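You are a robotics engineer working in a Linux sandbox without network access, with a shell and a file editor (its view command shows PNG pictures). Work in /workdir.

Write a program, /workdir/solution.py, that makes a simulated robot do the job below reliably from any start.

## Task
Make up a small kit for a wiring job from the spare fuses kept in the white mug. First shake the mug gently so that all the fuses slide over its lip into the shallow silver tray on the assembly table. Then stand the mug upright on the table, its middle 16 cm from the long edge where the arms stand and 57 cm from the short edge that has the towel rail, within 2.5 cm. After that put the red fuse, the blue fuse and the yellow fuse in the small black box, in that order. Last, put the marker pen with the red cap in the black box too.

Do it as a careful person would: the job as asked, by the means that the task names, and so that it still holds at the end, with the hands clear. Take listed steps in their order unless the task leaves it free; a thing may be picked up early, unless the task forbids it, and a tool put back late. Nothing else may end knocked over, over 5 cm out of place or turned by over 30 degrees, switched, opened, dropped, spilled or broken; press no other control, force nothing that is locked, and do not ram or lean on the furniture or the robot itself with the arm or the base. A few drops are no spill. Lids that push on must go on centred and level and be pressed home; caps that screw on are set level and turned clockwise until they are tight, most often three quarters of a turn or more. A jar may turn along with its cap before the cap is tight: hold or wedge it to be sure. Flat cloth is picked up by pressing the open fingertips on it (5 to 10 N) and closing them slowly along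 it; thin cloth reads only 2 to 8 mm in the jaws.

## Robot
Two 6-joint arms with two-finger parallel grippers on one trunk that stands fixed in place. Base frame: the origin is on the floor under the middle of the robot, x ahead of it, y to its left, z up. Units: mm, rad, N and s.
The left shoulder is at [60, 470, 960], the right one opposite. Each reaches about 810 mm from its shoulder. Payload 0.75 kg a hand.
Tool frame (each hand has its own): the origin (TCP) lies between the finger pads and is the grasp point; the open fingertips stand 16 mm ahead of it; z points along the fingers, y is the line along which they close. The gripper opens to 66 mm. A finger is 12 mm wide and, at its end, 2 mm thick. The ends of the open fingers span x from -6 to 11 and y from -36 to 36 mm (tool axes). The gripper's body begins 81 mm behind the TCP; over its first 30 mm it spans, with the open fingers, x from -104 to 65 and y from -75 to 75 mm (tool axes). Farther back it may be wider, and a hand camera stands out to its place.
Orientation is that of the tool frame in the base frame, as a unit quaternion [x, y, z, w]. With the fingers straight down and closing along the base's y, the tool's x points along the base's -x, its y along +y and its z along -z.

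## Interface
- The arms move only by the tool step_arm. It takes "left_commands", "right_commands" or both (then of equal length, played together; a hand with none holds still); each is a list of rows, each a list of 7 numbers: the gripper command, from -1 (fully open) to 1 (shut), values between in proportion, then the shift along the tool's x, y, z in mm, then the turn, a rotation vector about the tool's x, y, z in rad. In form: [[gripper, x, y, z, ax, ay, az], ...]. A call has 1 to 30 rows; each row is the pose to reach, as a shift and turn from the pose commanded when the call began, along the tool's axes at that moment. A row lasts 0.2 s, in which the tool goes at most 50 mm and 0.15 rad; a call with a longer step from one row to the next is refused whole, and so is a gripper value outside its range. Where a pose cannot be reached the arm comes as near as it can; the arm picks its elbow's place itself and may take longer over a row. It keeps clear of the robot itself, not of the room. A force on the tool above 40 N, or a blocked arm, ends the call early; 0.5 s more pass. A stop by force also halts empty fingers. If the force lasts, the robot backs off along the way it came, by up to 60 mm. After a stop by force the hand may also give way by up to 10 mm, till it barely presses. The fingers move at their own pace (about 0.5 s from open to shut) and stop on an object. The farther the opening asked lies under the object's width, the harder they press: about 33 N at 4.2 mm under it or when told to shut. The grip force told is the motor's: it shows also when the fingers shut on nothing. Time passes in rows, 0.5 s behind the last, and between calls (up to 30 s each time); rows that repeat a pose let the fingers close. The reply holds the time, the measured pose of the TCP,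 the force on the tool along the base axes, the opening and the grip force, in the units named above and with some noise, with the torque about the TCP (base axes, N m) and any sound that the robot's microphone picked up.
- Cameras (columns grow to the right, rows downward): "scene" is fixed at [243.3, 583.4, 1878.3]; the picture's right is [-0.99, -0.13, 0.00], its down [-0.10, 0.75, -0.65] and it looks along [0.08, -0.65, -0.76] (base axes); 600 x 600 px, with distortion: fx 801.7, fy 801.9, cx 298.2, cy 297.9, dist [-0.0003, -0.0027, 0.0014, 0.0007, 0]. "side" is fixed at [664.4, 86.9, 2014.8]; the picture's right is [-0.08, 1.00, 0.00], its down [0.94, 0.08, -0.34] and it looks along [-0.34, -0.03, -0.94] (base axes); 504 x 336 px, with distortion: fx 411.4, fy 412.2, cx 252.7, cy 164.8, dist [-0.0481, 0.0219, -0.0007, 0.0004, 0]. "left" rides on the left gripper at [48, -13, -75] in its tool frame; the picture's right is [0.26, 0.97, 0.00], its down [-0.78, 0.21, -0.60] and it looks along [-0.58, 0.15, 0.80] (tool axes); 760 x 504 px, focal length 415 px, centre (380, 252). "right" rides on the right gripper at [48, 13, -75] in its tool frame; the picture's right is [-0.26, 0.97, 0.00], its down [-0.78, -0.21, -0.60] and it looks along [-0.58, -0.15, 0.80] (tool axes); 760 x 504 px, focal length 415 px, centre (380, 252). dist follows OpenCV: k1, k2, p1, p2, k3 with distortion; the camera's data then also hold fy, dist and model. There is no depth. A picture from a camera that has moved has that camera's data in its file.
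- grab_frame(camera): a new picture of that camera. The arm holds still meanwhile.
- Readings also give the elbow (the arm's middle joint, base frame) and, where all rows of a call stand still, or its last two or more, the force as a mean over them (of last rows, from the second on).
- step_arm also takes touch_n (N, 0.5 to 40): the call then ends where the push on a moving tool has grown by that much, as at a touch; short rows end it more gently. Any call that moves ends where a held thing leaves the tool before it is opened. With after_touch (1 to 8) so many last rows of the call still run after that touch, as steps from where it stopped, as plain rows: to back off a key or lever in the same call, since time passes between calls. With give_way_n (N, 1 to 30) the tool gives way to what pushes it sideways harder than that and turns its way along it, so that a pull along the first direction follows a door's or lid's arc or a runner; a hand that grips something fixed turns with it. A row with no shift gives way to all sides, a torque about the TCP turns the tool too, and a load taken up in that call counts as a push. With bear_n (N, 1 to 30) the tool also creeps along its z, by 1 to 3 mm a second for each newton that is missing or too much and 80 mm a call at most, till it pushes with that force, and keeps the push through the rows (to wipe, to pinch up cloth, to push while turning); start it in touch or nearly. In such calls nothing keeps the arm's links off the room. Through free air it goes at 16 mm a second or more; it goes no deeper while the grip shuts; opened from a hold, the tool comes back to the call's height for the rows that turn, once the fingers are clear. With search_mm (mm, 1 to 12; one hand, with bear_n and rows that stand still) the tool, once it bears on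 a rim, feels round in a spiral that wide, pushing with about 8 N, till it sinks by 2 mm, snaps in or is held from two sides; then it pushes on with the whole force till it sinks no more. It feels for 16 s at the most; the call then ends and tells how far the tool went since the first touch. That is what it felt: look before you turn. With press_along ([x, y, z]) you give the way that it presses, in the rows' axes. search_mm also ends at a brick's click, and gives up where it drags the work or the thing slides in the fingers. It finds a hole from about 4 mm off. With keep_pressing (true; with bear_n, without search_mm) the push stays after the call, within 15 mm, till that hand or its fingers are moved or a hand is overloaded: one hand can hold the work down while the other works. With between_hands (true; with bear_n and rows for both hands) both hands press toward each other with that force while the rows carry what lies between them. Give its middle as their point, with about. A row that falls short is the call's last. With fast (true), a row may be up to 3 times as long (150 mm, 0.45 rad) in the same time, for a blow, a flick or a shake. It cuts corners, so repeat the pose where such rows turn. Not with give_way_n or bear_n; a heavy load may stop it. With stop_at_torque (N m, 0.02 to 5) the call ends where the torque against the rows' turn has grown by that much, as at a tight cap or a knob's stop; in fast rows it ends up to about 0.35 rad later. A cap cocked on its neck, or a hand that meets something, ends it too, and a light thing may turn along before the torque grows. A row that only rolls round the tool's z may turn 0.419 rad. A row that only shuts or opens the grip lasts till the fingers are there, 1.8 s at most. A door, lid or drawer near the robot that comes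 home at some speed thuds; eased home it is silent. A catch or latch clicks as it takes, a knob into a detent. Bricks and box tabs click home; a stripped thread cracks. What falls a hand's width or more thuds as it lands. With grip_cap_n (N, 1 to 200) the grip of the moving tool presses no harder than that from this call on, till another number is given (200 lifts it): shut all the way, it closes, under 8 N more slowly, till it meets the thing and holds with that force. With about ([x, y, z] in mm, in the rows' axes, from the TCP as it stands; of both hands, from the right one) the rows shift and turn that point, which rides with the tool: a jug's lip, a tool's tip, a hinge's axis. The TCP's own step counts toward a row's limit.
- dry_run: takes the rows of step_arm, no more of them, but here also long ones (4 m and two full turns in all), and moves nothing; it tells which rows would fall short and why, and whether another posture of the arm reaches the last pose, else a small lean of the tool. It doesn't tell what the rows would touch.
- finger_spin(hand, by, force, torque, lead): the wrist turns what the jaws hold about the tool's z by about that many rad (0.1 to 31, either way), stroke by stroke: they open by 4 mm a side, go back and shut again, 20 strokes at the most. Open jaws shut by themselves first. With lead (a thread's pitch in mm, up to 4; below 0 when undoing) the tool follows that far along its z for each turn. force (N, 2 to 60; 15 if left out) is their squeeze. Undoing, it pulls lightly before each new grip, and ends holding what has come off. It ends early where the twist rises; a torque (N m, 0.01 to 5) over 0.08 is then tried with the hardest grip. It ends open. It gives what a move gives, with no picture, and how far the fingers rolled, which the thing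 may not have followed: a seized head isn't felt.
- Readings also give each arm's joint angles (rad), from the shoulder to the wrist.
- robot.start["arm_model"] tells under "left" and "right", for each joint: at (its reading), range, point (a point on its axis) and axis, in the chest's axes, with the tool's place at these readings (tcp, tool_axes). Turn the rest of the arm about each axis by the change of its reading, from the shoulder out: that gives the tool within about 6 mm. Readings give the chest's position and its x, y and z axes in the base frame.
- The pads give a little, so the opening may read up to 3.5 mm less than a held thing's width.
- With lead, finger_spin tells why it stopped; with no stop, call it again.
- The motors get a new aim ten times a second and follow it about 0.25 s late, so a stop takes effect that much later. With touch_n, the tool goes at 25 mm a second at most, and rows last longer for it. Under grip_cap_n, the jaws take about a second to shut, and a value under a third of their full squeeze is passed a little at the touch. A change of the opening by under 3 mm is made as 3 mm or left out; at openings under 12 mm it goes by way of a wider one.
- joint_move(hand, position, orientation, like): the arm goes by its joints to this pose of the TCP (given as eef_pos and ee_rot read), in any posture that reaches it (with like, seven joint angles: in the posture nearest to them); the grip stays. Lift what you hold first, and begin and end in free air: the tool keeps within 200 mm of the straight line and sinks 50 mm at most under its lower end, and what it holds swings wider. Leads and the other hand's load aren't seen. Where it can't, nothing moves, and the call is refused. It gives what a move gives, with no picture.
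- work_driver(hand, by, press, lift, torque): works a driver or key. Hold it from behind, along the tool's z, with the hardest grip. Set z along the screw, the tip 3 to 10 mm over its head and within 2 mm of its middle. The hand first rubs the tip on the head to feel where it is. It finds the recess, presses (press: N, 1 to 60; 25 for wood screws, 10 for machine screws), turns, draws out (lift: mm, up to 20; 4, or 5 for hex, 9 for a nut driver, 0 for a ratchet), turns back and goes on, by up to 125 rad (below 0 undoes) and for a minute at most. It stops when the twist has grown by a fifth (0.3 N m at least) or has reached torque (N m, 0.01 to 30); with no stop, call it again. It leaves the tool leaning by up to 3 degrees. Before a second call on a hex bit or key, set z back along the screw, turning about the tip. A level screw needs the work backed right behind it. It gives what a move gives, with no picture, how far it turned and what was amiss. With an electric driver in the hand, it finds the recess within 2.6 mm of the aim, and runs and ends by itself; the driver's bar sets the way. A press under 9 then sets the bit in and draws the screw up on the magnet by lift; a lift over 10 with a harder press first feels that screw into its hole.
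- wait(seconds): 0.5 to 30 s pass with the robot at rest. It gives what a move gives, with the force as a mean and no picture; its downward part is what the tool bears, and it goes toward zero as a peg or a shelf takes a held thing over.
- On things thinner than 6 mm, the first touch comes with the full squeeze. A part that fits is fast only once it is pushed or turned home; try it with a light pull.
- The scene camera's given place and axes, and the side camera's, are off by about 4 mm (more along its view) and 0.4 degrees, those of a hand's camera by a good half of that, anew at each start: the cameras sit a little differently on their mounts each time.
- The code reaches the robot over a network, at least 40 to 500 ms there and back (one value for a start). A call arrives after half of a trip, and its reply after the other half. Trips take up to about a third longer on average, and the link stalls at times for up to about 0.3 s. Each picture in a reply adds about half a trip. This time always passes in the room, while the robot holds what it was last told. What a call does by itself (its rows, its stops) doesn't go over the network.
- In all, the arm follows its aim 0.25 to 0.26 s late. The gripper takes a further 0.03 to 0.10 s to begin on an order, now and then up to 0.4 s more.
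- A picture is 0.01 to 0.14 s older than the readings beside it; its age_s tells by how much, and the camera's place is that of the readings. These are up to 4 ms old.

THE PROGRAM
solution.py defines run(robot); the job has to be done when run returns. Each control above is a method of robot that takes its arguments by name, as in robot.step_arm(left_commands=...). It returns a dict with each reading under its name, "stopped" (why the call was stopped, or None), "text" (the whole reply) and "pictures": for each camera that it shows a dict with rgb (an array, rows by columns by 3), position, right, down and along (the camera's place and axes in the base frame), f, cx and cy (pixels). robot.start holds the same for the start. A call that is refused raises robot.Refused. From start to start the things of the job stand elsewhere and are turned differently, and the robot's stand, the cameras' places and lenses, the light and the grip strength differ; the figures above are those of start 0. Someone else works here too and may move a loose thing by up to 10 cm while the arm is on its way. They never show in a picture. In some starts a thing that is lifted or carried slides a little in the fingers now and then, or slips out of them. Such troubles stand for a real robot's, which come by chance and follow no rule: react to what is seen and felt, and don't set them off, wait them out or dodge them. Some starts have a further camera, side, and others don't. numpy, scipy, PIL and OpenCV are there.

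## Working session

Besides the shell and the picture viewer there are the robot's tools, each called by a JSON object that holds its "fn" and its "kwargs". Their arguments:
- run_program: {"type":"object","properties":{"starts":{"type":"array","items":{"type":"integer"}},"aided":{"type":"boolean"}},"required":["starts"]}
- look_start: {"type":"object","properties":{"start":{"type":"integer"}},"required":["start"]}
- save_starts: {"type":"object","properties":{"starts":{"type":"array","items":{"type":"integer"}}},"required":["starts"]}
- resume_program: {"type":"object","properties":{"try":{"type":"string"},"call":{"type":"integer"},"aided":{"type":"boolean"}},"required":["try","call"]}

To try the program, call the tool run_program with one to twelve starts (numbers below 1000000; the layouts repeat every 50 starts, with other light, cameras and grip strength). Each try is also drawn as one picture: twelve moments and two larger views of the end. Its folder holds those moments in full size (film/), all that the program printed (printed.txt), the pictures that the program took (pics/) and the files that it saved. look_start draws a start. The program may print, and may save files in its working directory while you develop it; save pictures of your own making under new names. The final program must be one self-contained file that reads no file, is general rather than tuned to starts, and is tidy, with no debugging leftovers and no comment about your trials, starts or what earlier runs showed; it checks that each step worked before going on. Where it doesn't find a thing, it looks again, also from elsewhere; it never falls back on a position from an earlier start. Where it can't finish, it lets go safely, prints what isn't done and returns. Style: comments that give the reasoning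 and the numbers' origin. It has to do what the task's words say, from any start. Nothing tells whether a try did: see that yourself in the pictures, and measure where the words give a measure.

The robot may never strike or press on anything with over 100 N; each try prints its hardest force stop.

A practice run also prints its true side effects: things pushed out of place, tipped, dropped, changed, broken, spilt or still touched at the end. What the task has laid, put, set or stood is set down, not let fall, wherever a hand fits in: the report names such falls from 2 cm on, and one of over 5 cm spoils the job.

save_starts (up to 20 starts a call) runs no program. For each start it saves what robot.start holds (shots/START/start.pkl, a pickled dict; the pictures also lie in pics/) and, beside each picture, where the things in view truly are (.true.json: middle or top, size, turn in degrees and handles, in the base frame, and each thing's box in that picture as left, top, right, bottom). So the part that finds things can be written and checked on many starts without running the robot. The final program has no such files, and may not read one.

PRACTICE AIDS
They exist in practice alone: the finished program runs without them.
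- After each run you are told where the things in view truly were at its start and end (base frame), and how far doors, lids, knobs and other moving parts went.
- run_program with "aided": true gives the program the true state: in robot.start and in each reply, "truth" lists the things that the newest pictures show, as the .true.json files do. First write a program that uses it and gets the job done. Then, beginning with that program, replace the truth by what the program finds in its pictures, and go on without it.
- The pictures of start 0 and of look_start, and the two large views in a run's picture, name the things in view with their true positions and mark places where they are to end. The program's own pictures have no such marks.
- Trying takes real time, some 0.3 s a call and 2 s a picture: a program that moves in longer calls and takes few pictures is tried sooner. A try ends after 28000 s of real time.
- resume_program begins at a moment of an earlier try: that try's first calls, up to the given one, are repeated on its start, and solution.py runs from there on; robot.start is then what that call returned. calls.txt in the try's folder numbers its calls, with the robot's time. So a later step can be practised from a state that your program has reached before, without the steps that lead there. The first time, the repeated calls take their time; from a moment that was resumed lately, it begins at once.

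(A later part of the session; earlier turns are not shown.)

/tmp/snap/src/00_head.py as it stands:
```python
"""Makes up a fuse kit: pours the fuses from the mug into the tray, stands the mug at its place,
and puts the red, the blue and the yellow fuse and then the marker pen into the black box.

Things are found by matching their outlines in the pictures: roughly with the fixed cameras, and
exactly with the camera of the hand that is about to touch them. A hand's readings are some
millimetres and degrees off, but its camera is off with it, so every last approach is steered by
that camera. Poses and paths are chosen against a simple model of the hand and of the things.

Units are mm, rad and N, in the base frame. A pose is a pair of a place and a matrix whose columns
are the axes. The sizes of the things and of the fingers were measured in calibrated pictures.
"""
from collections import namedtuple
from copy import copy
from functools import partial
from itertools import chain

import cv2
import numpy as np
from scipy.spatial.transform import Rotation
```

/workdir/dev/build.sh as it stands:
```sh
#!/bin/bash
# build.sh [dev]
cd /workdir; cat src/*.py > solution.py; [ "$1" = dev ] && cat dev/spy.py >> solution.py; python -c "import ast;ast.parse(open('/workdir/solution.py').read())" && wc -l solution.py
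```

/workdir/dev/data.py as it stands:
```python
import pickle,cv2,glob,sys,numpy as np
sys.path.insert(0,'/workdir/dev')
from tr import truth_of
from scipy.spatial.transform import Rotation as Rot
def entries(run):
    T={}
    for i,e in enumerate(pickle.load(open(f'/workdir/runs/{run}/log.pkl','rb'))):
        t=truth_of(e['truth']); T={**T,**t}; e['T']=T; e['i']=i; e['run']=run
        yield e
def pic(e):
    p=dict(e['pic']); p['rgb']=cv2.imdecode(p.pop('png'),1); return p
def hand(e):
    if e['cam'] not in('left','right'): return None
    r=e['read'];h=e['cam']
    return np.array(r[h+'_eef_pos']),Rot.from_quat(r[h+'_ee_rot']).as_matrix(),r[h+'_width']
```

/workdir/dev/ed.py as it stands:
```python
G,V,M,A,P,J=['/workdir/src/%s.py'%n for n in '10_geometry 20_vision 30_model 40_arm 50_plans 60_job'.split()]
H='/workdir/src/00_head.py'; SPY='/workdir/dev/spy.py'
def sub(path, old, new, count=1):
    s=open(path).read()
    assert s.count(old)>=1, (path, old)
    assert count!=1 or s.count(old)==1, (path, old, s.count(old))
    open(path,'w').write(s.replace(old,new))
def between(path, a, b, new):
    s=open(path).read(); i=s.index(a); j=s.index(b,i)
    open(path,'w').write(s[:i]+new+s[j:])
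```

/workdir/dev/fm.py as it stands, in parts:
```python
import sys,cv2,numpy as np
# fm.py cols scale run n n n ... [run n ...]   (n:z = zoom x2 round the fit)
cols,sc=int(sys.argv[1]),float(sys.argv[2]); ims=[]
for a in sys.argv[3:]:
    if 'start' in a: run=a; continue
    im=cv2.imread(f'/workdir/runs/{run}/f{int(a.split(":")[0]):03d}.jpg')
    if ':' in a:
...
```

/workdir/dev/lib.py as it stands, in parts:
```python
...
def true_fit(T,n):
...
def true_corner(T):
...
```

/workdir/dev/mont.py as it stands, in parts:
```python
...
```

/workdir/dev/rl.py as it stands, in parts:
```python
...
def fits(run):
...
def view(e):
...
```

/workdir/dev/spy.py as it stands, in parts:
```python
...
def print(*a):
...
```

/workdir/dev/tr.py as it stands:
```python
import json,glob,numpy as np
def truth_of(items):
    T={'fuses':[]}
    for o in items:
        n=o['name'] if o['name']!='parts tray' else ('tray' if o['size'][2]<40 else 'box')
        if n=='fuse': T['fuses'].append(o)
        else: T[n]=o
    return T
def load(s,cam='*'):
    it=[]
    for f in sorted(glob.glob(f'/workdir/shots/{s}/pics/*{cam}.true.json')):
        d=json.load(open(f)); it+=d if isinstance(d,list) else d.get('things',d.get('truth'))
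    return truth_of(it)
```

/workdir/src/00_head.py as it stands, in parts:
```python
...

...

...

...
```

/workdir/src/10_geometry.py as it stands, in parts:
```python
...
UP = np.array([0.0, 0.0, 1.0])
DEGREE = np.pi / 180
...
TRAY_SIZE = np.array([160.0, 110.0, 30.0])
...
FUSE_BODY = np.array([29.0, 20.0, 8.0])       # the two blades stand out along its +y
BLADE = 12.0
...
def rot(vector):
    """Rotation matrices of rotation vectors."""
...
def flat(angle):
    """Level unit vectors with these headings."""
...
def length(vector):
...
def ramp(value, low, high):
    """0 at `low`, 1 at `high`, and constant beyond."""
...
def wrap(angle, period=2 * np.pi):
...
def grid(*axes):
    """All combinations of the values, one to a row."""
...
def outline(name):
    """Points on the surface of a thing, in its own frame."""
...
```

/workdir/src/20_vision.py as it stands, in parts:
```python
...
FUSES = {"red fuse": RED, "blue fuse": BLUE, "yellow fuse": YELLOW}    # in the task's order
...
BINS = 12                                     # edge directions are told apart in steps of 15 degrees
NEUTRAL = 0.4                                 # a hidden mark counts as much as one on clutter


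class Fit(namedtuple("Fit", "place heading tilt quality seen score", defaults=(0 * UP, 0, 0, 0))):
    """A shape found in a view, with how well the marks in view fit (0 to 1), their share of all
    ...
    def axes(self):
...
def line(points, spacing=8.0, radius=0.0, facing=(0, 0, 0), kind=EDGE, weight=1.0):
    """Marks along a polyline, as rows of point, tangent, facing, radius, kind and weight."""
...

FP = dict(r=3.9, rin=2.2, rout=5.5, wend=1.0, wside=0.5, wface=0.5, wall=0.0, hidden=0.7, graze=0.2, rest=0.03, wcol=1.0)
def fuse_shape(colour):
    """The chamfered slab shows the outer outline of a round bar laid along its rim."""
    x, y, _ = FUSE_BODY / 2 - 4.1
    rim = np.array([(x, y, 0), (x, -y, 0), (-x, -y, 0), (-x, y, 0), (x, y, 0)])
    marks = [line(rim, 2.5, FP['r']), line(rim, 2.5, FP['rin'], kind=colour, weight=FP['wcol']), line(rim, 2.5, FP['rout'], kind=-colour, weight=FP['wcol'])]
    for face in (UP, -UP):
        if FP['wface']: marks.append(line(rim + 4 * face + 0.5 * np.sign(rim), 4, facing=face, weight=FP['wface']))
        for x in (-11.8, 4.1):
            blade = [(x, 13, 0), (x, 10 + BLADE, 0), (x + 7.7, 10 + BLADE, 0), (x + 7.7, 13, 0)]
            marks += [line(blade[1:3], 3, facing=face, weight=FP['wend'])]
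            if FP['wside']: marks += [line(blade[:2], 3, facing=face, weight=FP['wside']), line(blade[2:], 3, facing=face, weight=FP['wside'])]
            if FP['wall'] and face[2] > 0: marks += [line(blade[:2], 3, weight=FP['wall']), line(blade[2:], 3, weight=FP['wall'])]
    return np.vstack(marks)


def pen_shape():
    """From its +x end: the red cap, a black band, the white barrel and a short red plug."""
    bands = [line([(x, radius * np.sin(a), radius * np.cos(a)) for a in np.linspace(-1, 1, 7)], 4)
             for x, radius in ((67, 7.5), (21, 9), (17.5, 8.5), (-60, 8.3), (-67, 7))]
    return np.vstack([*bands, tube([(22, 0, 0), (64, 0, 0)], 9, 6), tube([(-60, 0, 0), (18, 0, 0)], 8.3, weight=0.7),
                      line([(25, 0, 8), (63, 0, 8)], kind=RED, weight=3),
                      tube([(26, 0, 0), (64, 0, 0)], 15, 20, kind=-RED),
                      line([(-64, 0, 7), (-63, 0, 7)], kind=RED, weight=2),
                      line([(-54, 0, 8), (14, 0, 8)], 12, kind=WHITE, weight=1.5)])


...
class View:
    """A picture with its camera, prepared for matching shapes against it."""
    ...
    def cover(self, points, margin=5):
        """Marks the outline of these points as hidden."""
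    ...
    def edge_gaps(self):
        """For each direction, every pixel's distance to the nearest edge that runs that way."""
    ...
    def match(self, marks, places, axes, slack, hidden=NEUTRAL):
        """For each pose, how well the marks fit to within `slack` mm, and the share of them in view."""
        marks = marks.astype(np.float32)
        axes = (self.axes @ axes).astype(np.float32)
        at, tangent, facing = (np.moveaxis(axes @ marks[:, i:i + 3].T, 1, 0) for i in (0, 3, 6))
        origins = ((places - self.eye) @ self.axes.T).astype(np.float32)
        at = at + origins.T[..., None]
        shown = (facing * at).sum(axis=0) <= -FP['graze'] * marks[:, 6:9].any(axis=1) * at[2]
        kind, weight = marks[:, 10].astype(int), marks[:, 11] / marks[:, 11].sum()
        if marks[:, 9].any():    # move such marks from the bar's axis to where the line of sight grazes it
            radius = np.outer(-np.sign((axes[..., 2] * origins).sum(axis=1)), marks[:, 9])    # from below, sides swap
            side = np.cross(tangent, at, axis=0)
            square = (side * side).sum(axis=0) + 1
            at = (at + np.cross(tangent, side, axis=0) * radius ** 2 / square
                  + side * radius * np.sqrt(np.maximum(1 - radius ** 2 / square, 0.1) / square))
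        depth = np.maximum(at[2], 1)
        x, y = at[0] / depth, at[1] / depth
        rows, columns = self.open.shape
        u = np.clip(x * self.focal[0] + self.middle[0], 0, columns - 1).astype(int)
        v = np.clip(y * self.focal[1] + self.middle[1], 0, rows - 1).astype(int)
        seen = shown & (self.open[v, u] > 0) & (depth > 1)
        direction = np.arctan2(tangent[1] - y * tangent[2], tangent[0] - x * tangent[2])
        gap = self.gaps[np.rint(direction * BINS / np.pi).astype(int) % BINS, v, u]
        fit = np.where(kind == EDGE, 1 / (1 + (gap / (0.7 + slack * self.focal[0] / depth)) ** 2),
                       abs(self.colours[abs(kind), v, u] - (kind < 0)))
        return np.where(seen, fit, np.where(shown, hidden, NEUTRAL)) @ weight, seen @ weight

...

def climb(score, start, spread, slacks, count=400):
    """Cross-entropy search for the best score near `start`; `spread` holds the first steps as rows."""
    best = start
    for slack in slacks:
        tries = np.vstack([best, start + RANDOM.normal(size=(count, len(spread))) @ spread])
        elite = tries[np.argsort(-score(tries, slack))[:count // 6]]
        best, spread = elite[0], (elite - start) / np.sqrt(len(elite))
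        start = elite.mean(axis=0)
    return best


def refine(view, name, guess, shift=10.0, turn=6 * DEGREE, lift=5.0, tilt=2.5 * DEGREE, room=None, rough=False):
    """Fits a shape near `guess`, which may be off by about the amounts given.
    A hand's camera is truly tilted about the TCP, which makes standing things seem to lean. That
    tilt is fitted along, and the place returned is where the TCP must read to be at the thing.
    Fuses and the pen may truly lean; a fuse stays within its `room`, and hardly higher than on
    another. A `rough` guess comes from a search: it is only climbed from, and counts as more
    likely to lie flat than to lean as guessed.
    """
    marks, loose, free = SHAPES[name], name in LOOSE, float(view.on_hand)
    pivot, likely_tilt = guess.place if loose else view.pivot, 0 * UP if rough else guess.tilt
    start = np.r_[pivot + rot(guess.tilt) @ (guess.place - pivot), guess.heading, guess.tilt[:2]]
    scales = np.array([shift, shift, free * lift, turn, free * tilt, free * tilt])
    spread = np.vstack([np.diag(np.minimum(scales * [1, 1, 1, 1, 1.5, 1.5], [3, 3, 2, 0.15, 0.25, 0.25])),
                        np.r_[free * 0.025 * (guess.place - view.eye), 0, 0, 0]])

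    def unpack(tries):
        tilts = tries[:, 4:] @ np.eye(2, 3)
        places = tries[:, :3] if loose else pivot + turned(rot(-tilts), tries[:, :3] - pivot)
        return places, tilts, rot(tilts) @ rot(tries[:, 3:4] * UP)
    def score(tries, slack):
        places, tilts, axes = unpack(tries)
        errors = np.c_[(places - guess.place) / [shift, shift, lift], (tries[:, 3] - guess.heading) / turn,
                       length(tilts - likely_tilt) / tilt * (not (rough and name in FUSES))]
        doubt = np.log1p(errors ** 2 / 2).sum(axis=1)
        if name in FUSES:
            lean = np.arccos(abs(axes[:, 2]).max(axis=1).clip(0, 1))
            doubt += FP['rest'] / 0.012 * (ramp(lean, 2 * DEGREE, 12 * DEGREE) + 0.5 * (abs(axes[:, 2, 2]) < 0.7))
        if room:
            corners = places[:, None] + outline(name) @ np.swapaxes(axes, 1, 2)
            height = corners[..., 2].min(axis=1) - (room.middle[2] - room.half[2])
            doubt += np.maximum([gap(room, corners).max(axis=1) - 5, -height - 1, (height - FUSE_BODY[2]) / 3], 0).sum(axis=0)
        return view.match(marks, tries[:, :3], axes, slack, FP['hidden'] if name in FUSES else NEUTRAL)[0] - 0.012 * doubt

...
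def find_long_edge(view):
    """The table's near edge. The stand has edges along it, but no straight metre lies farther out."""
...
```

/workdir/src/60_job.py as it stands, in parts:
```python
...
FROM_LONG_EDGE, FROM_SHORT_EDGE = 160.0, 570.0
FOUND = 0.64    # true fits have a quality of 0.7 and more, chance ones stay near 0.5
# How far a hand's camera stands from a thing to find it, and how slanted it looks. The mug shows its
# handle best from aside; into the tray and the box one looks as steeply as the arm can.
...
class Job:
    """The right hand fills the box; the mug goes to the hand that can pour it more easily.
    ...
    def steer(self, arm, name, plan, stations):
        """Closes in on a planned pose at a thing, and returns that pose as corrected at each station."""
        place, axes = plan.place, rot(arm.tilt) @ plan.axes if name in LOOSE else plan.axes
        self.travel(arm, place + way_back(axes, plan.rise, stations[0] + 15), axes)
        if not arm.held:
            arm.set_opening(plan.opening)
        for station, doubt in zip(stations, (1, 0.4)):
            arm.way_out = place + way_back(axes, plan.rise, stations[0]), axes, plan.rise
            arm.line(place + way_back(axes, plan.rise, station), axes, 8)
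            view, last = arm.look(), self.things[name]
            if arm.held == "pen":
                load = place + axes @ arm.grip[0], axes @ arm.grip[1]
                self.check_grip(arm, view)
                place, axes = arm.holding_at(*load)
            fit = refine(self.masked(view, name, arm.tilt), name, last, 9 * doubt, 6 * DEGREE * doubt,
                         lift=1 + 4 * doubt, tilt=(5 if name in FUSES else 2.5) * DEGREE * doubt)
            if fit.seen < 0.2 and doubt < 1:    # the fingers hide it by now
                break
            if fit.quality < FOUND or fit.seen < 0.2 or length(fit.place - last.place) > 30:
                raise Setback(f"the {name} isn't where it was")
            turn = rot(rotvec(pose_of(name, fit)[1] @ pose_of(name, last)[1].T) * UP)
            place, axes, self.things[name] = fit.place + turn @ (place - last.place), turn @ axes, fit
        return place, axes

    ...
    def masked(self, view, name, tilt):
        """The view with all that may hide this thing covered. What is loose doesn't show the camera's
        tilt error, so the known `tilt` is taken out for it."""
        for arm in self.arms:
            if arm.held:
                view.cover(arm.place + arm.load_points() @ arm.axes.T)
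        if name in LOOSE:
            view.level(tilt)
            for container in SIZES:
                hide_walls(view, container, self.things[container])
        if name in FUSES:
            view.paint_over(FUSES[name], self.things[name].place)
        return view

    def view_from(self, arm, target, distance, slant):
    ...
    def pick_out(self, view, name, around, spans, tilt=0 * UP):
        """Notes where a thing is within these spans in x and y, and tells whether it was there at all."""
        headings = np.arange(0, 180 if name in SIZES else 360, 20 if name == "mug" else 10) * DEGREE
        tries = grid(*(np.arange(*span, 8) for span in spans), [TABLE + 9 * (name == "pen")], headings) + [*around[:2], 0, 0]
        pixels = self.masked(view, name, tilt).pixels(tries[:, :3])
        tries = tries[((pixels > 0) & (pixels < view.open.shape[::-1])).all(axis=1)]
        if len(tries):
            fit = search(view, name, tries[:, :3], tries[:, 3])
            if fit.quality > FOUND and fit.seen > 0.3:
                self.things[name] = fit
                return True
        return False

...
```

```bash
cd /workdir && export OMP_NUM_THREADS=1 OPENBLAS_NUM_THREADS=1 && ls runs | tail -30 | tr '\n' ' '; cat dev/lib.py; cat dev/t_fuse3.py; cat dev/t_vis.py; cat dev/t_job.py; cat dev/lg.sh
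```

```text
013_start2 014_start2 015_start0 015_start1 015_start17 015_start3 015_start34 015_start4 016_start3 016_start34 017_start0 017_start1 017_start17 017_start34 017_start4 017_start5 017_start7 017_start8 018_start0 018_start1 018_start10 018_start17 018_start19 018_start2 018_start20 018_start28 018_start34 018_start38 018_start47 018_start8 import glob,sys,pickle,time,cv2,numpy as np
sys.path.insert(0,'/workdir/dev')
from data import *
from tr import load
from mont import mont
np.set_printoptions(precision=1,suppress=True,linewidth=200)
for _f in sorted(glob.glob(__import__('os').environ.get('SRC','/workdir/src')+'/*.py')): exec(compile(open(_f).read(),_f,'exec'))
def true_fit(T,n):
    o=T['marker pen' if n=='pen' else n]; a=np.radians(o['yaw']); c=np.array(o['centre'],float)
    if n=='mug': c-=19*flat(a)
    return Fit(np.array([c[0],c[1],c[2] if n=='pen' else 920.]),a)
def true_corner(T):
    top=T['assembly table']['top']; return np.array([top[0]-412,top[1]+923,920.])
def canvas(view,sc=1):
    im=np.ascontiguousarray(view.rgb[...,::-1]).copy()
    cs,_=cv2.findContours(view.open,cv2.RETR_LIST,cv2.CHAIN_APPROX_SIMPLE); cv2.drawContours(im,cs,-1,(255,0,255),1)
    return im if sc==1 else cv2.resize(im,None,fx=sc,fy=sc,interpolation=cv2.INTER_CUBIC)
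def draw(view,name,fit,im=None,col=(0,255,0),sc=1):
    marks=SHAPES[name]
    if im is None: im=canvas(view,sc)
    R=rot(fit.tilt)@rot(fit.heading*UP); o=fit.place if name=='pen' or name in FUSES else view.pivot+rot(fit.tilt)@(fit.place-view.pivot)
    for m in marks:
        P=o+R@m[:3];t=R@m[3:6];c=P-view.eye
        if (R@m[6:9])@c>0: continue
        s=np.cross(t,c);d=np.linalg.norm(s);s/=d;r=m[9]
        P=P+np.cross(t,s)*r*r/d+s*r*np.sqrt(max(0,1-r*r/d/d))
        if (P-view.eye)@view.axes[2]<5: continue
        a,b=(np.clip(view.pixels(np.array([P-1.5*t,P+1.5*t]))*sc-0.5,-3000,3000)*16).astype(int)
        if m[10]==0: cv2.line(im,tuple(a),tuple(b),col,1,cv2.LINE_AA,4)
        elif name not in FUSES: cv2.circle(im,tuple((a+b)//2),24,(255,128,0),-1,cv2.LINE_AA,4)
    return im
_M={}
def view_of(e,at=None):
    p=pic(e); h=hand(e)
    if h:
        key=(e['run'],e['cam'])
        if key not in _M:
            st=[x for x in entries(e['run']) if x['cam']==e['cam'] and hand(x)[2]>60][:3]
            _M[key]=max((mount_error(pic(x),*hand(x)) for x in st),key=lambda x:x[1])[0]
        p['position']=p['position']-h[1]@_M[key]
        if at is not None:
            Q=at[1]@h[1].T; p['position']=at[0]+Q@(p['position']-h[0])
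            for k in('right','down','along'): p[k]=Q@p[k]
            h=(*at,h[2])
    return View(p,h)
def fs(f,t=None):
    return (f'err {f.place-t.place} yaw {np.degrees(wrap(f.heading-t.heading)):5.1f}' if t else f'at {f.place} {np.degrees(f.heading):.0f}')+f' tilt {np.degrees(f.tilt[:2])} q {f.quality:.2f} seen {f.seen:.2f} s {f.score:.2f}'
from rl import *
from multiprocessing import Pool
import lib
for a in sys.argv[1:]:
    k,x=a.split('='); lib.FP[k]=float(x)
for n,c in FUSES.items(): lib.SHAPES[n]=lib.fuse_shape(c)
print(sys.argv[1:])
C=pickle.load(open('/workdir/dev/fuses.pkl','rb'))
def tilt(f): return np.degrees(np.arccos(abs(f.axes[2,2])))
def one(i):
    ch=C[i]; e=ch['views'][0]; name=ch['name']; v=view(e); t0=time.process_time()
    f=lib.find_fuse(v,name,Solid(*e['args'][0])); o=ch['true']; tt=min(o['tilt'],180-o['tilt'])
    if f is None: return None
    out=[tt,tilt(f)-tt,length(f.place+6*f.axes[:,1]-ch['off']-o['centre']),f.quality,time.process_time()-t0]; fs=[tuple(f)]
    for e,doubt in zip(ch['views'][1:],(1,0.4)):
        v=view(e)
        if hasattr(v,'paint_over'): v.paint_over(FUSES[name],f.place)
        f=lib.refine(v,name,f,9*doubt,6*DEGREE*doubt,lift=1+4*doubt,tilt=5*DEGREE*doubt); fs.append(tuple(f))
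    out+=[tilt(f)-tt,length(f.place+6*f.axes[:,1]-ch['off']-o['centre']),f.quality] if len(fs)>1 else [np.nan]*3
    return out,fs
if __name__=='__main__':
    with Pool(2) as p: R=p.map(one,range(len(C)),chunksize=4)
    pickle.dump(R,open('/workdir/dev/fuses_out.pkl','wb'))
    idx=np.array([i for i,r in enumerate(R) if r]); A=np.array([r[0] for r in R if r]); print('none',len(C)-len(A),'time %.1f'%A[:,4].mean())
    for a,b in((0,5),(5,35),(35,85),(85,91)):
        s=(A[:,0]>=a)&(A[:,0]<b); B=A[s]; D=B[~np.isnan(B[:,5])]
        print('%2d-%2d n%3d | tilt>10: %2d med %.1f | pos>6: %2d med %.1f | q min %.2f med %.2f || close n%2d tilt>10: %2d med %.1f pos>12: %2d med %.1f q min %.2f'%(a,b,len(B),(abs(B[:,1])>10).sum(),np.median(abs(B[:,1])),(B[:,2]>6).sum(),np.median(B[:,2]),B[:,3].min(),np.median(B[:,3]),len(D),(abs(D[:,5])>10).sum(),np.median(abs(D[:,5])),(D[:,6]>12).sum(),np.median(D[:,6]),D[:,7].min()))
    print('bad',idx[(abs(A[:,1])>12)|(A[:,2]>8)].tolist(),'close',idx[(abs(A[:,5])>12)|(A[:,6]>14)].tolist())
from t_plan import *
for s in eval(sys.argv[1]):
    L,Rr,th=setup(s); st0=pickle.load(open(f'/workdir/shots/{s}/start.pkl','rb')); o='%2d'%s
    V=View(st0['pictures']['scene']); op=V.open.copy(); t=th['tray']
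    for a in (L,Rr):
        p=Planner(a,sol(th,['mug'])).handle(th['mug']); put(a,p); a.width=10
        m=th['mug']; D=rot(np.cross(UP,-flat(m.heading))*8*DEGREE); a.take_on('mug',p.place+D@(m.place-p.place),D@m.axes)
        st,c=Planner(a,sol(th,['mug'])).pour(upright_stance(m.place,m.heading),t); P,A=a.holding_at(*mug_poses(st)); J=a.joints(P,A)
        o+=' | %s %4.0f e%.2f'%(a.side[0],p.cost+c,J[:,2].min())
        if p.cost+c>60: o+=' '*15; continue
        for pl,ax,j in list(zip(P,A,J))[:5]:
            V.open=op.copy(); wrist=pl-HAND*ax[:,2]; elbow=a.shoulder+UPPER_ARM*tool_axes(j[0],j[1]-np.pi/2)[:,2]; cube=grid((-1,1),(-1,1),(-1,1))*28
            hp_=hand_points(10)
            for pts in (pl+a.load_points()@ax.T, pl+hp_[hp_[:,2]>-60]@ax.T, pl+hp_[hp_[:,2]<-50]@ax.T, np.vstack([wrist+cube,elbow+cube]), np.vstack([a.shoulder+cube,elbow+cube])): V.cover(pts,8)
            o+=' %2.0f'%(100*V.match(SHAPES['tray'],t.place[None],t.axes[None],1.5)[1][0])
    print(o,flush=True)
from t_plan import *
for s in eval(sys.argv[1]):
    L,Rr,th=setup(s); j=Job(L.robot); j.things=th; t0=time.time()
    for a in j.arms: a.place,a.axes=np.r_[300,a.shoulder[1],TABLE+240],tool_axes(0,np.pi/2); a.at=a.joints(a.place,a.axes)
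    c=[j.mug_cost(a,np.array([7.,0,0]),True) for a in j.arms]; c2=[j.mug_cost(a,np.array([7.,0,0]),False) for a in j.arms]
    t1=time.time(); f=Fit(th['tray'].place+[30,20,8],0.3); p=j.planner(j.right).fingertip(f,np.array([-25.,-15,0])); t2=time.time(); g=j.planner(j.right).grasp('red fuse',f)
    v=View(L.robot.start['pictures']['scene']); j.left.hide_in(v)
    print(s,'pour %.1f %.1f'%tuple(c),'stand %.1f %.1f'%tuple(c2),'%.1fs'%(t1-t0),'tip',hp(p),'%.1fs'%(t2-t1),'grasp',hp(g),'%.1fs'%(time.time()-t2),flush=True)
#!/bin/bash
# lg.sh run from to [all]
awk -v a=${2:-0} -v b=${3:-99999} '$1+0>=a && $1+0<=b' /workdir/runs/$1/log.txt | { [ -n "$4" ] && cat || grep -v -E '^ *[0-9.]+ +\.[0-9]+ (l|r|PIC)|viewpoint =|locate |settled|survey '; } | sed -E 's/ +/ /g; s/\[ /[/g' | cut -c1-${W:-200}
```

```bash
cd /workdir/dev && export OMP_NUM_THREADS=1 OPENBLAS_NUM_THREADS=1 && cp -r ../src ../src_bak4 && python - <<'E'
from ed import *
between(V,"FP = dict(","def pen_shape",'''def fuse_shape(colour):
    """The chamfered slab shows the outer outline of a round bar laid along its rim, with its colour
    just inside that and not outside. The label's edge shows on the face toward the camera."""
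    x, y, _ = FUSE_BODY / 2 - 4.1
    rim = np.array([(x, y, 0), (x, -y, 0), (-x, -y, 0), (-x, y, 0), (x, y, 0)])
    marks = [line(rim, 2.5, 3.9), line(rim, 2.5, 2.2, kind=colour, weight=0.6), line(rim, 2.5, 5.5, kind=-colour, weight=0.6)]
    for face, x in ((UP, -11.8), (-UP, 4.1)):
        blade = [(x, 13, 0), (x, 10 + BLADE, 0), (x + 7.7, 10 + BLADE, 0), (x + 7.7, 13, 0)]
        marks += [line(rim + 4 * face + 0.5 * np.sign(rim), 4, facing=face, weight=0.5),
                  line(blade[:2], 3, weight=0.5), line(blade[2:], 3, weight=0.5),
                  line(blade[1:3], 3, facing=UP), line(blade[1:3], 3, facing=-UP)]
    return np.vstack(marks)


''')
sub(V,"""NEUTRAL = 0.4                                 # a hidden mark counts as much as one on clutter
""","""NEUTRAL, LIKELY = 0.4, 0.7                    # how well a mark fits on clutter, and on the true thing
""")
sub(V,"""        \"\"\"For each pose, how well the marks fit to within `slack` mm, and the share of them in view.\"\"\"""",
"""        \"\"\"For each pose, how well the marks fit to within `slack` mm, and the share of them in view.
        A mark that something else hides counts as `hidden`.\"\"\"""")
sub(V,"<= -FP['graze'] * marks[:, 6:9].any(axis=1) * at[2]","<= -0.2 * marks[:, 6:9].any(axis=1) * at[2]    # not edge-on")
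sub(V,"""        if name in FUSES:
            lean = np.arccos(abs(axes[:, 2]).max(axis=1).clip(0, 1))
            doubt += FP['rest'] / 0.012 * (ramp(lean, 2 * DEGREE, 12 * DEGREE) + 0.5 * (abs(axes[:, 2, 2]) < 0.7))
""","""        if name in FUSES:    # most rest squarely on a face, and some on an edge
            lean = np.arccos(abs(axes[:, 2]).max(axis=1).clip(0, 1))
            doubt += 2.5 * ramp(lean, 2 * DEGREE, 12 * DEGREE) + 1.25 * (abs(axes[:, 2, 2]) < 0.7)
""")
sub(V,"slack, FP['hidden'] if name in FUSES else NEUTRAL)[0]","slack, hidden)[0]")
sub(V,"""    start = np.r_[pivot + rot(guess.tilt)""","""    hidden = NEUTRAL if (rough or HID[0]) and name not in FUSES else LIKELY    # else a partly hidden thing is drawn into view
    start = np.r_[pivot + rot(guess.tilt)""")
sub(V,"def climb(","HID=[0]\ndef climb(")
E
cat > t_ref.py <<'E'
from rl import *
from multiprocessing import Pool
import lib
E=[]
for r in sorted(glob.glob('/workdir/runs/01[78]_*')):
    for e in fits(r.split('/')[-1]):
        if e['f']=='refine' and e['name'] in ('box','tray','mug','pen','corner'): E.append(e)
def one(i):
    e=E[i]; v=view(e); a=[Fit(*e['args'][0])]+e['args'][1:]; out=[]
    n=e['name']; T=e['T']
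    if n=='corner': t=Fit(true_corner(T),0.)
    else:
        o=T[n]; an=np.radians(o['yaw']); c=np.array(o['centre'],float)
        if n=='mug': c-=19*flat(an)
        t=Fit(np.array([c[0],c[1],c[2] if n=='pen' else c[2]-o['size'][2]/2]),an)
    held=len(a)==5 and a[1]==5
    for h in (1,0):
        lib.HID[0]=h; f=lib.refine(v,n,*a,**e['kw'])
        out+=[*(f.place-a[0].place),np.degrees(wrap(f.heading-t.heading,np.pi)),f.quality,f.seen,*np.degrees(f.tilt-a[0].tilt)[:2]]
    return (n+(' held' if held else ' near' if len(a)>1 and a[1]<5 else ' far')),out
if __name__=='__main__':
    print(len(E))
    with Pool(2) as p: R=p.map(one,range(len(E)),chunksize=4)
    for k in sorted({r[0] for r in R}):
        A=np.array([r[1] for r in R if r[0]==k]); print(k,len(A))
        for j in (0,8):
            B=A[:,j:j+8]; print('    mean',np.round(B.mean(0),2).tolist(),'sd',np.round(B.std(0),2).tolist(),'qmin %.2f'%B[:,4].min(),'max',abs(B[:,:4]).max(0))
E
time python t_ref.py
```

```text
286
box far 62
    mean [-0.4, 0.32, -1.85, -4.46, 0.94, 0.28, -0.4, 0.31] sd [5.57, 4.54, 3.45, 21.83, 0.02, 0.09, 0.98, 0.94] qmin 0.86 max [21.7 13.2 14.  89.1]
    mean [0.17, -0.07, -0.5, -4.42, 0.95, 0.27, -0.31, 0.14] sd [3.58, 3.39, 1.97, 21.8, 0.03, 0.09, 1.43, 1.03] qmin 0.77 max [10.6 12.9  6.3 89. ]
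box near 50
    mean [0.35, -0.12, -0.07, -0.73, 0.93, 0.31, -0.01, 0.04] sd [2.1, 1.94, 1.01, 12.25, 0.04, 0.05, 0.37, 0.25] qmin 0.81 max [ 7.7  5.5  2.8 83.7]
    mean [0.09, -0.2, 0.3, -0.62, 0.93, 0.3, 0.01, 0.0] sd [1.17, 1.3, 0.85, 12.25, 0.03, 0.05, 0.27, 0.31] qmin 0.81 max [ 3.4  3.9  2.6 83.7]
corner far 14
    mean [4.68, -0.02, -3.98, 0.56, 0.82, 0.52, -0.48, 1.03] sd [3.24, 5.96, 2.23, 2.44, 0.05, 0.07, 0.62, 0.72] qmin 0.66 max [ 9.8 14.7  8.2  5.1]
    mean [2.66, -2.46, -0.72, -0.05, 0.83, 0.49, -0.37, 0.3] sd [3.1, 6.29, 1.2, 2.77, 0.02, 0.08, 0.45, 0.73] qmin 0.77 max [ 7.1 12.5  3.1  5.6]
mug far 18
    mean [-3.55, -2.85, 3.07, 1.71, 0.84, 0.5, -1.1, 0.51] sd [7.7, 6.95, 5.43, 3.68, 0.03, 0.08, 1.46, 1.45] qmin 0.74 max [12.8 13.9 17.4  7.6]
    mean [-3.34, -2.84, 3.15, 2.49, 0.84, 0.49, -1.13, 0.71] sd [7.77, 6.86, 5.39, 3.86, 0.03, 0.08, 1.43, 1.37] qmin 0.74 max [12.9 13.7 17.   8.2]
mug held 33
    mean [-0.74, 0.27, -0.21, -2.42, 0.79, 0.2, 0.09, 0.77] sd [1.31, 1.74, 1.23, 4.73, 0.06, 0.02, 3.35, 2.15] qmin 0.67 max [ 4.1  5.1  3.7 13.9]
    mean [-0.51, -0.02, -0.04, -2.07, 0.79, 0.19, 0.29, 1.3] sd [1.23, 1.59, 1.34, 4.53, 0.06, 0.01, 3.28, 2.02] qmin 0.68 max [ 4.4  3.5  2.9 13.8]
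mug near 18
    mean [0.34, -0.53, 1.46, 2.27, 0.85, 0.34, -0.02, -0.13] sd [1.34, 0.76, 1.08, 3.7, 0.05, 0.02, 0.16, 0.23] qmin 0.75 max [ 4.2  2.   3.  10.9]
    mean [0.4, -0.47, 1.46, 2.18, 0.85, 0.33, -0.02, -0.11] sd [1.33, 0.74, 1.05, 3.6, 0.04, 0.02, 0.16, 0.21] qmin 0.75 max [ 4.2  1.9  2.9 11.1]
pen far 16
    mean [0.35, 0.52, -1.17, 0.53, 0.93, 0.7, -0.43, -0.19] sd [2.57, 2.98, 2.32, 2.72, 0.03, 0.08, 1.91, 1.65] qmin 0.86 max [6.3 5.8 5.3 4.8]
    mean [0.41, 0.26, -0.68, 0.46, 0.94, 0.69, -0.1, -0.15] sd [2.48, 2.7, 2.21, 2.65, 0.03, 0.09, 1.04, 0.86] qmin 0.86 max [6.3 5.4 5.  4.5]
pen held 48
    mean [0.13, 0.0, -0.67, 5.84, 0.92, 0.7, 0.39, -0.31] sd [1.66, 2.21, 3.02, 5.73, 0.05, 0.07, 5.13, 9.94] qmin 0.78 max [ 5.   8.4 10.1 15.6]
    mean [-0.07, -0.17, 0.77, 5.2, 0.94, 0.66, 1.94, -1.56] sd [1.75, 2.39, 3.08, 5.42, 0.03, 0.06, 6.17, 10.31] qmin 0.84 max [ 5.2 11.  10.  14.3]
pen near 16
    mean [0.52, -1.1, 0.39, -0.31, 0.84, 0.71, 0.02, 0.06] sd [3.71, 2.91, 2.59, 6.2, 0.22, 0.07, 0.26, 0.16] qmin 0.17 max [13.8  9.7 10.  19.1]
    mean [-1.28, -1.66, 0.75, -0.3, 0.87, 0.66, 0.09, 0.07] sd [8.94, 5.36, 2.77, 6.48, 0.15, 0.16, 0.26, 0.15] qmin 0.46 max [31.4 22.2 11.2 20.4]
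tray far 7
    mean [-1.33, 0.02, 0.3, 1.27, 0.9, 0.51, -0.53, 1.12] sd [5.64, 3.63, 2.9, 2.43, 0.03, 0.21, 1.09, 1.26] qmin 0.86 max [11.3  7.4  6.2  3.8]
    mean [-2.71, -0.51, 0.2, 1.36, 0.91, 0.5, -0.53, 0.54] sd [5.6, 3.75, 3.03, 2.33, 0.04, 0.21, 1.2, 1.68] qmin 0.86 max [11.3  7.1  6.3  3.5]
tray near 4
    mean [0.11, -1.18, -0.28, 1.11, 0.92, 0.33, -0.31, 0.26] sd [1.43, 0.96, 0.84, 2.48, 0.03, 0.06, 0.44, 0.31] qmin 0.88 max [1.8 2.6 1.7 3.1]
    mean [-1.33, -1.36, 0.35, 1.36, 0.93, 0.32, -0.04, 0.06] sd [0.68, 1.52, 0.36, 2.18, 0.02, 0.05, 0.24, 0.24] qmin 0.90 max [2.3 3.8 1.  3.1]
real	3m8.545s
user	6m2.324s
sys	0m5.852s
```

```bash
cd /workdir/dev && export OMP_NUM_THREADS=1 OPENBLAS_NUM_THREADS=1 && python - <<'E'
from ed import *
sub(V,"(rough or HID[0]) and","rough and")
sub(V,"HID=[0]\n","")
sub(J,"""            if fit.seen < 0.2 and doubt < 1:    # the fingers hide it by now
                break
            if fit.quality < FOUND or fit.seen < 0.2 or length(fit.place - last.place) > 30:
""","""            moved = length(fit.place - last.place) > 5 + 25 * doubt
            if fit.seen < 0.15 and doubt < 1 and not moved:    # the fingers hide it by now
                break
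            if moved or fit.quality < FOUND or fit.seen < 0.15:
""")
E
cat > t_ref2.py <<'E'
from rl import *
from multiprocessing import Pool
import lib
E=[]
for r in sorted(glob.glob('/workdir/runs/01[78]_*')):
    for e in fits(r.split('/')[-1]):
        if e['f']=='refine' and e['name'] in ('box',) and e['args'][1]>5: E.append(e)
def one(i):
    e=E[i]; v=view(e); a=[Fit(*e['args'][0])]+e['args'][1:]
    f=lib.refine(v,e['name'],*a,**e['kw']); return f.seen,f.quality,e['run'],e['n']
if __name__=='__main__':
    with Pool(2) as p: R=p.map(one,range(len(E)),chunksize=4)
    print([(round(float(a),2),round(float(b),2),c,d) for a,b,c,d in sorted(R)[:12]])
E
python t_ref2.py; sed -i '/^for a in sys.argv/,/^print(sys.argv/d' t_fuse3.py; timeout 400 python t_fuse3.py; cat t_scene.py | head -30
```

```text
[(0.06, 0.77, '018_start38', 136), (0.09, 0.9, '018_start38', 122), (0.09, 0.92, '018_start38', 133), (0.09, 0.93, '018_start38', 111), (0.1, 0.97, '018_start38', 128), (0.11, 0.92, '018_start47', 114), (0.12, 1.0, '018_start38', 114), (0.13, 0.98, '018_start38', 125), (0.14, 0.97, '018_start38', 117), (0.14, 0.91, '018_start47', 123), (0.17, 0.97, '018_start47', 120), (0.17, 0.95, '018_start47', 129)]
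none 0 time 2.0
 0- 5 n 50 | tilt>10:  0 med 1.9 | pos>6: 12 med 3.4 | q min 0.76 med 0.92 || close n35 tilt>10:  0 med 1.6 pos>12:  5 med 7.1 q min 0.78
 5-35 n 24 | tilt>10:  4 med 2.6 | pos>6: 10 med 5.1 | q min 0.80 med 0.89 || close n 6 tilt>10:  1 med 3.4 pos>12:  0 med 6.9 q min 0.55
35-85 n 15 | tilt>10:  1 med 1.0 | pos>6:  7 med 3.6 | q min 0.86 med 0.92 || close n 8 tilt>10:  0 med 1.3 pos>12:  1 med 6.8 q min 0.81
85-91 n 49 | tilt>10:  5 med 1.3 | pos>6:  9 med 3.9 | q min 0.58 med 0.87 || close n17 tilt>10:  1 med 1.1 pos>12:  3 med 8.0 q min 0.83
bad [8, 10, 20, 21, 22, 37, 38, 41, 53, 56, 66, 71, 72, 73, 80, 81, 91, 100, 104, 105, 106, 107, 108, 109, 115, 119, 122, 132, 135] close [30, 41, 80, 97]
from lib import *
starts=eval(sys.argv[1]); cam=sys.argv[2] if len(sys.argv)>2 else 'scene'
for s in starts:
    st=pickle.load(open(f'/workdir/shots/{s}/start.pkl','rb')); T=load(s)
    t=time.time(); v=View(st['pictures'][cam]); out=f'{s:3d} '
    places=grid(np.arange(200,720,8),np.arange(-560,400,8))
    uv=v.pixels(np.c_[places,np.full(len(places),940)]); places=places[((uv>0)&(uv<v.open.shape[::-1])).all(1)]
    for n,hs in (('mug',np.arange(0,360,20)),('tray',np.arange(0,180,10)),('box',np.arange(0,180,10)),('pen',np.arange(0,360,12))):
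        F=search(v,SHAPES[n],places,np.radians(hs)); p=F[0][0]; tp=true_pose(T,n)
        e=p[:2]-tp[:2]; ea=np.degrees(wrap(p[3]-tp[3],np.pi if n in('tray','box') else 2*np.pi))
        o=[f[1] for f in F if length(f[0][:2]-p[:2])>25]
        out+=f'| {n} {e[0]:4.0f} {e[1]:4.0f} {ea:4.0f} s{F[0][1]:.2f}/{max(o+[0]):.2f}'+(' BAD' if length(e)>25 or abs(ea)>10 else '')
    print(out,f'{time.time()-t:.0f}s',flush=True)
```

```bash
cd /workdir && grep -n -E '#(109|110|111|112|113|114|117|122|136) ' runs/018_start38/log.txt | cut -c1-170; grep -n -E '#(114|120|123) ' runs/018_start47/log.txt | cut -c1-170; python dev/fm.py 3 0.6 018_start38 110 111 114 122 136 117
```

```text
782: 738.9        #109 search box [ 422.3 -209.1  917.6] h 168 tilt [1.3 2.2] q 0.88 seen 0.34 ERR [-1.7  1.9 -1.9] yaw 4.8 ttilt 0 0.4s
789: 744.1         #110 refine pen [ 422.6 -205.7 1047.9] h -54 tilt [15.6 -2.6] q 0.92 seen 0.69 ERR [  5.6  -8.7 -11.1] yaw 4.5 ttilt 32 0.3s
791: 744.1        #111 refine box [ 420.4 -217.8  917.3] h 166 tilt [1.4 3. ] q 0.97 seen 0.10 ERR [-3.6 -6.8 -2.2] yaw 2.7 ttilt 0 0.4s
803: 753.0        #112 search box [ 420.  -204.3  915.9] h 167 tilt [-0.3  1.1] q 0.88 seen 0.37 ERR [-4.   6.7 -3.6] yaw 4.5 ttilt 0 0.3s
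810: 758.6         #113 refine pen [ 419.3 -204.1 1044. ] h -55 tilt [12.2  3.3] q 0.93 seen 0.69 ERR [ 4.3 -8.1 -9. ] yaw 5.8 ttilt 32 0.3s
812: 758.6        #114 refine box [ 420.3 -214.8  915. ] h 166 tilt [-0.5  2. ] q 0.91 seen 0.15 ERR [-3.7 -3.8 -4.5] yaw 3.0 ttilt 0 0.3s
833: 774.4        #117 refine box [ 414.  -200.8  919.6] h 168 tilt [1.1 3. ] q 0.91 seen 0.20 ERR [-10.   10.2   0.1] yaw 4.7 ttilt 0 0.2s
873: 812.1        #122 refine box [ 401.8 -196.7  923.6] h -11 tilt [-2.1  2.5] q 0.91 seen 0.17 ERR [-22.2  14.3   4.1] yaw 6.3 ttilt 0 0.2s
975: 896.4        #136 refine box [ 414.5 -198.3  922.4] h 166 tilt [-1.9  4.4] q 0.88 seen 0.12 ERR [-8.5 13.7  2.9] yaw 2.9 ttilt 0 0.3s
845: 703.7        #114 refine box [ 426.9 -321.8  922.1] h 12 tilt [-2.   0.1] q 0.92 seen 0.11 ERR [-5.1  0.2  2.6] yaw -89.0 ttilt 0 0.2s
887: 734.6        #120 refine box [ 433.8 -323.6  918.9] h 102 tilt [-0.6  1.9] q 0.95 seen 0.17 ERR [ 1.8 -1.6 -0.6] yaw 1.3 ttilt 0 0.2s
908: 751.3        #123 refine box [ 435.1 -321.8  903.2] h 12 tilt [-1.6 -0.8] q 0.95 seen 0.17 ERR [  3.1   0.2 -16.3] yaw -89.0 ttilt 0 0.4s
```

View /workdir/v/a.png

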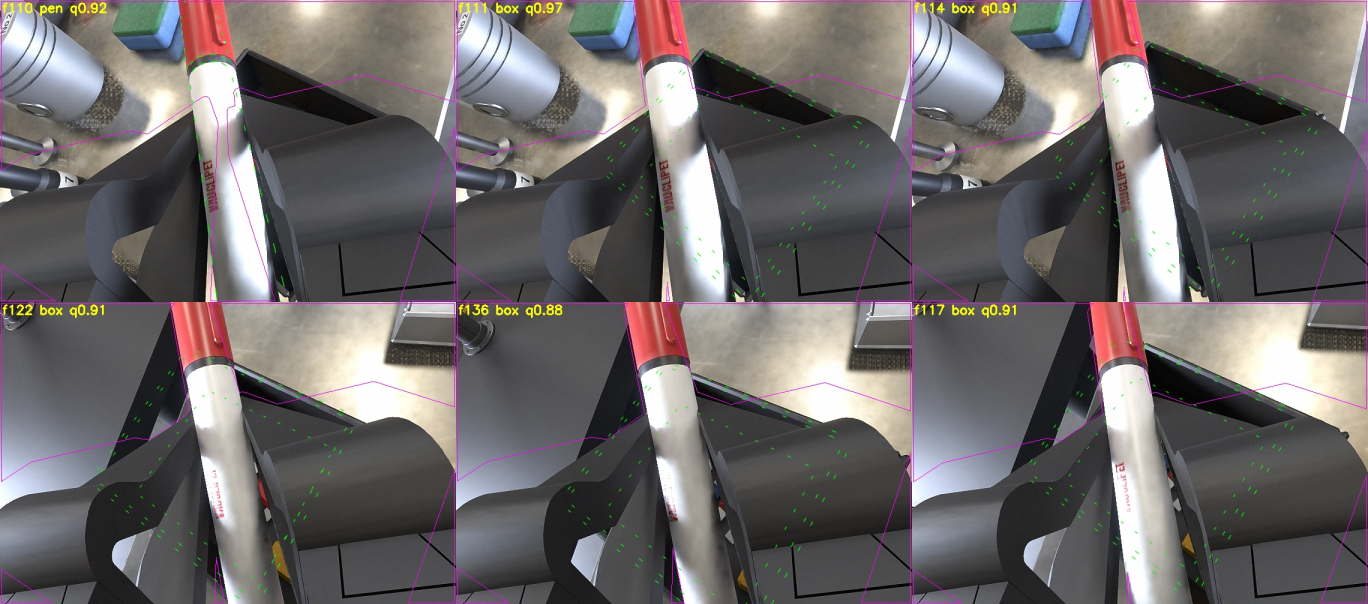

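```bash
cd /workdir/dev && export OMP_NUM_THREADS=1 OPENBLAS_NUM_THREADS=1 && python - <<'E'
from ed import *
sub(J,"if moved or fit.quality < FOUND or fit.seen < 0.15:","if moved or fit.quality < FOUND:")
sub(J,"if fit.seen < 0.15 and doubt < 1 and not moved:","if fit.seen < 0.2 and doubt < 1 and not moved:")
E
./build.sh dev; ls ../shots | wc -l; cat > t_fix.py <<'E'
from lib import *
from multiprocessing import Pool
class R: pass
def one(s):
    st=pickle.load(open(f'/workdir/shots/{s}/start.pkl','rb')); T=load(s); r=R(); r.start=st; j=Job(r)
    v=View(st['pictures']['scene']); j.things['edge']=find_long_edge(v); o='%3d'%s; Q=[]
    for n in ('mug','tray','box','pen'):
        if n=='pen' and not {'tray','box'}<=set(j.things): continue
        ok=j.pick_out(v,n,j.things['edge'].place,((0,400),(-640,500)))
        if ok:
            f=j.things[n]; t=true_fit(T,n); e=length((f.place-t.place)[:2]); a=abs(np.degrees(wrap(f.heading-t.heading,2*np.pi if n=='mug' else np.pi)))
            o+=' | %s e%3.0f a%3.0f q%.2f s%.2f'%(n,e,a,f.quality,f.seen)+(' BAD' if e>25 or a>12 else '')+(' LOW' if f.quality<0.7 else '')
        else: o+=' | %s NONE'%n
    return o
if __name__=='__main__':
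    with Pool(2) as p:
        for o in p.imap(one,eval(sys.argv[1])):
            if 'BAD' in o or 'LOW' in o or 'NONE' in o: print(o,flush=True)
E
timeout 550 python t_fix.py "range(50)"
```

```text
1501 solution.py
50
 23 | mug e  1 a  8 q0.70 s0.90 LOW | tray e  5 a  1 q0.77 s0.80 | box e  3 a  0 q0.75 s0.80 | pen e  1 a  1 q0.84 s1.00
 31 | mug e  3 a  1 q0.67 s0.90 LOW | tray e  4 a  1 q0.76 s0.73 | box e  4 a  1 q0.75 s0.87 | pen e  5 a  1 q0.74 s1.00
 33 | mug e 15 a  2 q0.66 s0.90 LOW | tray e 11 a  1 q0.75 s0.73 | box e 14 a  2 q0.78 s0.83 | pen e 17 a  0 q0.80 s1.00
 41 | mug e 15 a  4 q0.67 s0.84 LOW | tray e 14 a  0 q0.81 s0.70 | box e 13 a  1 q0.81 s0.80 | pen e 14 a  3 q0.79 s1.00
 44 | mug e 10 a 88 q0.65 s0.90 BAD LOW | tray e  9 a  0 q0.77 s0.77 | box e  8 a  0 q0.80 s0.87 | pen e 11 a  0 q0.81 s1.00
```

```bash
cd /workdir/dev && export OMP_NUM_THREADS=1 OPENBLAS_NUM_THREADS=1 && cat > t_fix2.py <<'E'
from lib import *
import lib
from multiprocessing import Pool
class R: pass
def one(s):
    st=pickle.load(open(f'/workdir/shots/{s}/start.pkl','rb')); T=load(s); r=R(); r.start=st; j=Job(r); lib.FOUND=0
    v0=View(st['pictures']['scene']); j.things['edge']=find_long_edge(v0); Q=[]
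    for n in ('mug','tray','box','pen'):
        for m in ('tray','box'): j.things[m]=true_fit(T,m)
        v=copy(v0); v.open=v0.open.copy(); t=true_fit(T,n)
        v.cover(t.place+(outline(n) if n!='tray' else grid((-.5,.5),(-.5,.5),(0,1))*TRAY_SIZE)@t.axes.T,16); v.gaps=v.edge_gaps()
        ok=j.pick_out(v,n,j.things['edge'].place,((0,400),(-640,500))); Q.append(j.things[n].quality if ok else 0)
    return Q
if __name__=='__main__':
    with Pool(2) as p: A=np.array(p.map(one,range(0,50)))
    np.set_printoptions(precision=2); print(np.sort(A,axis=0)[[25,-5,-4,-3,-2,-1]])
E
timeout 550 python t_fix2.py
```

```text
[[0.51 0.55 0.49 0.56]
 [0.57 0.61 0.54 0.66]
 [0.57 0.61 0.55 0.73]
 [0.6  0.62 0.57 0.75]
 [0.64 0.65 0.58 0.8 ]
 [0.64 0.66 0.59 0.85]]
```

```bash
cd /workdir/dev && python - <<'E'
from ed import *
sub(J,"""            if fit.quality > FOUND and fit.seen > 0.3:
""","""            expected = name in self.things and length(fit.place - self.things[name].place) < 25
            if fit.quality > (FAINT if expected else FOUND) and fit.seen > 0.3:
""")
sub(J,"""FOUND = 0.64    # true fits have a quality of 0.7 and more, chance ones stay near 0.5
""","""# True fits have a quality of about 0.8 and chance ones of 0.5. Less will do where a thing is expected.
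FOUND, FAINT = 0.64, 0.57
""")
sub(J,"if moved or fit.quality < FOUND:","if moved or fit.quality < FAINT:")
E
./build.sh dev
```

```text
1503 solution.py
```

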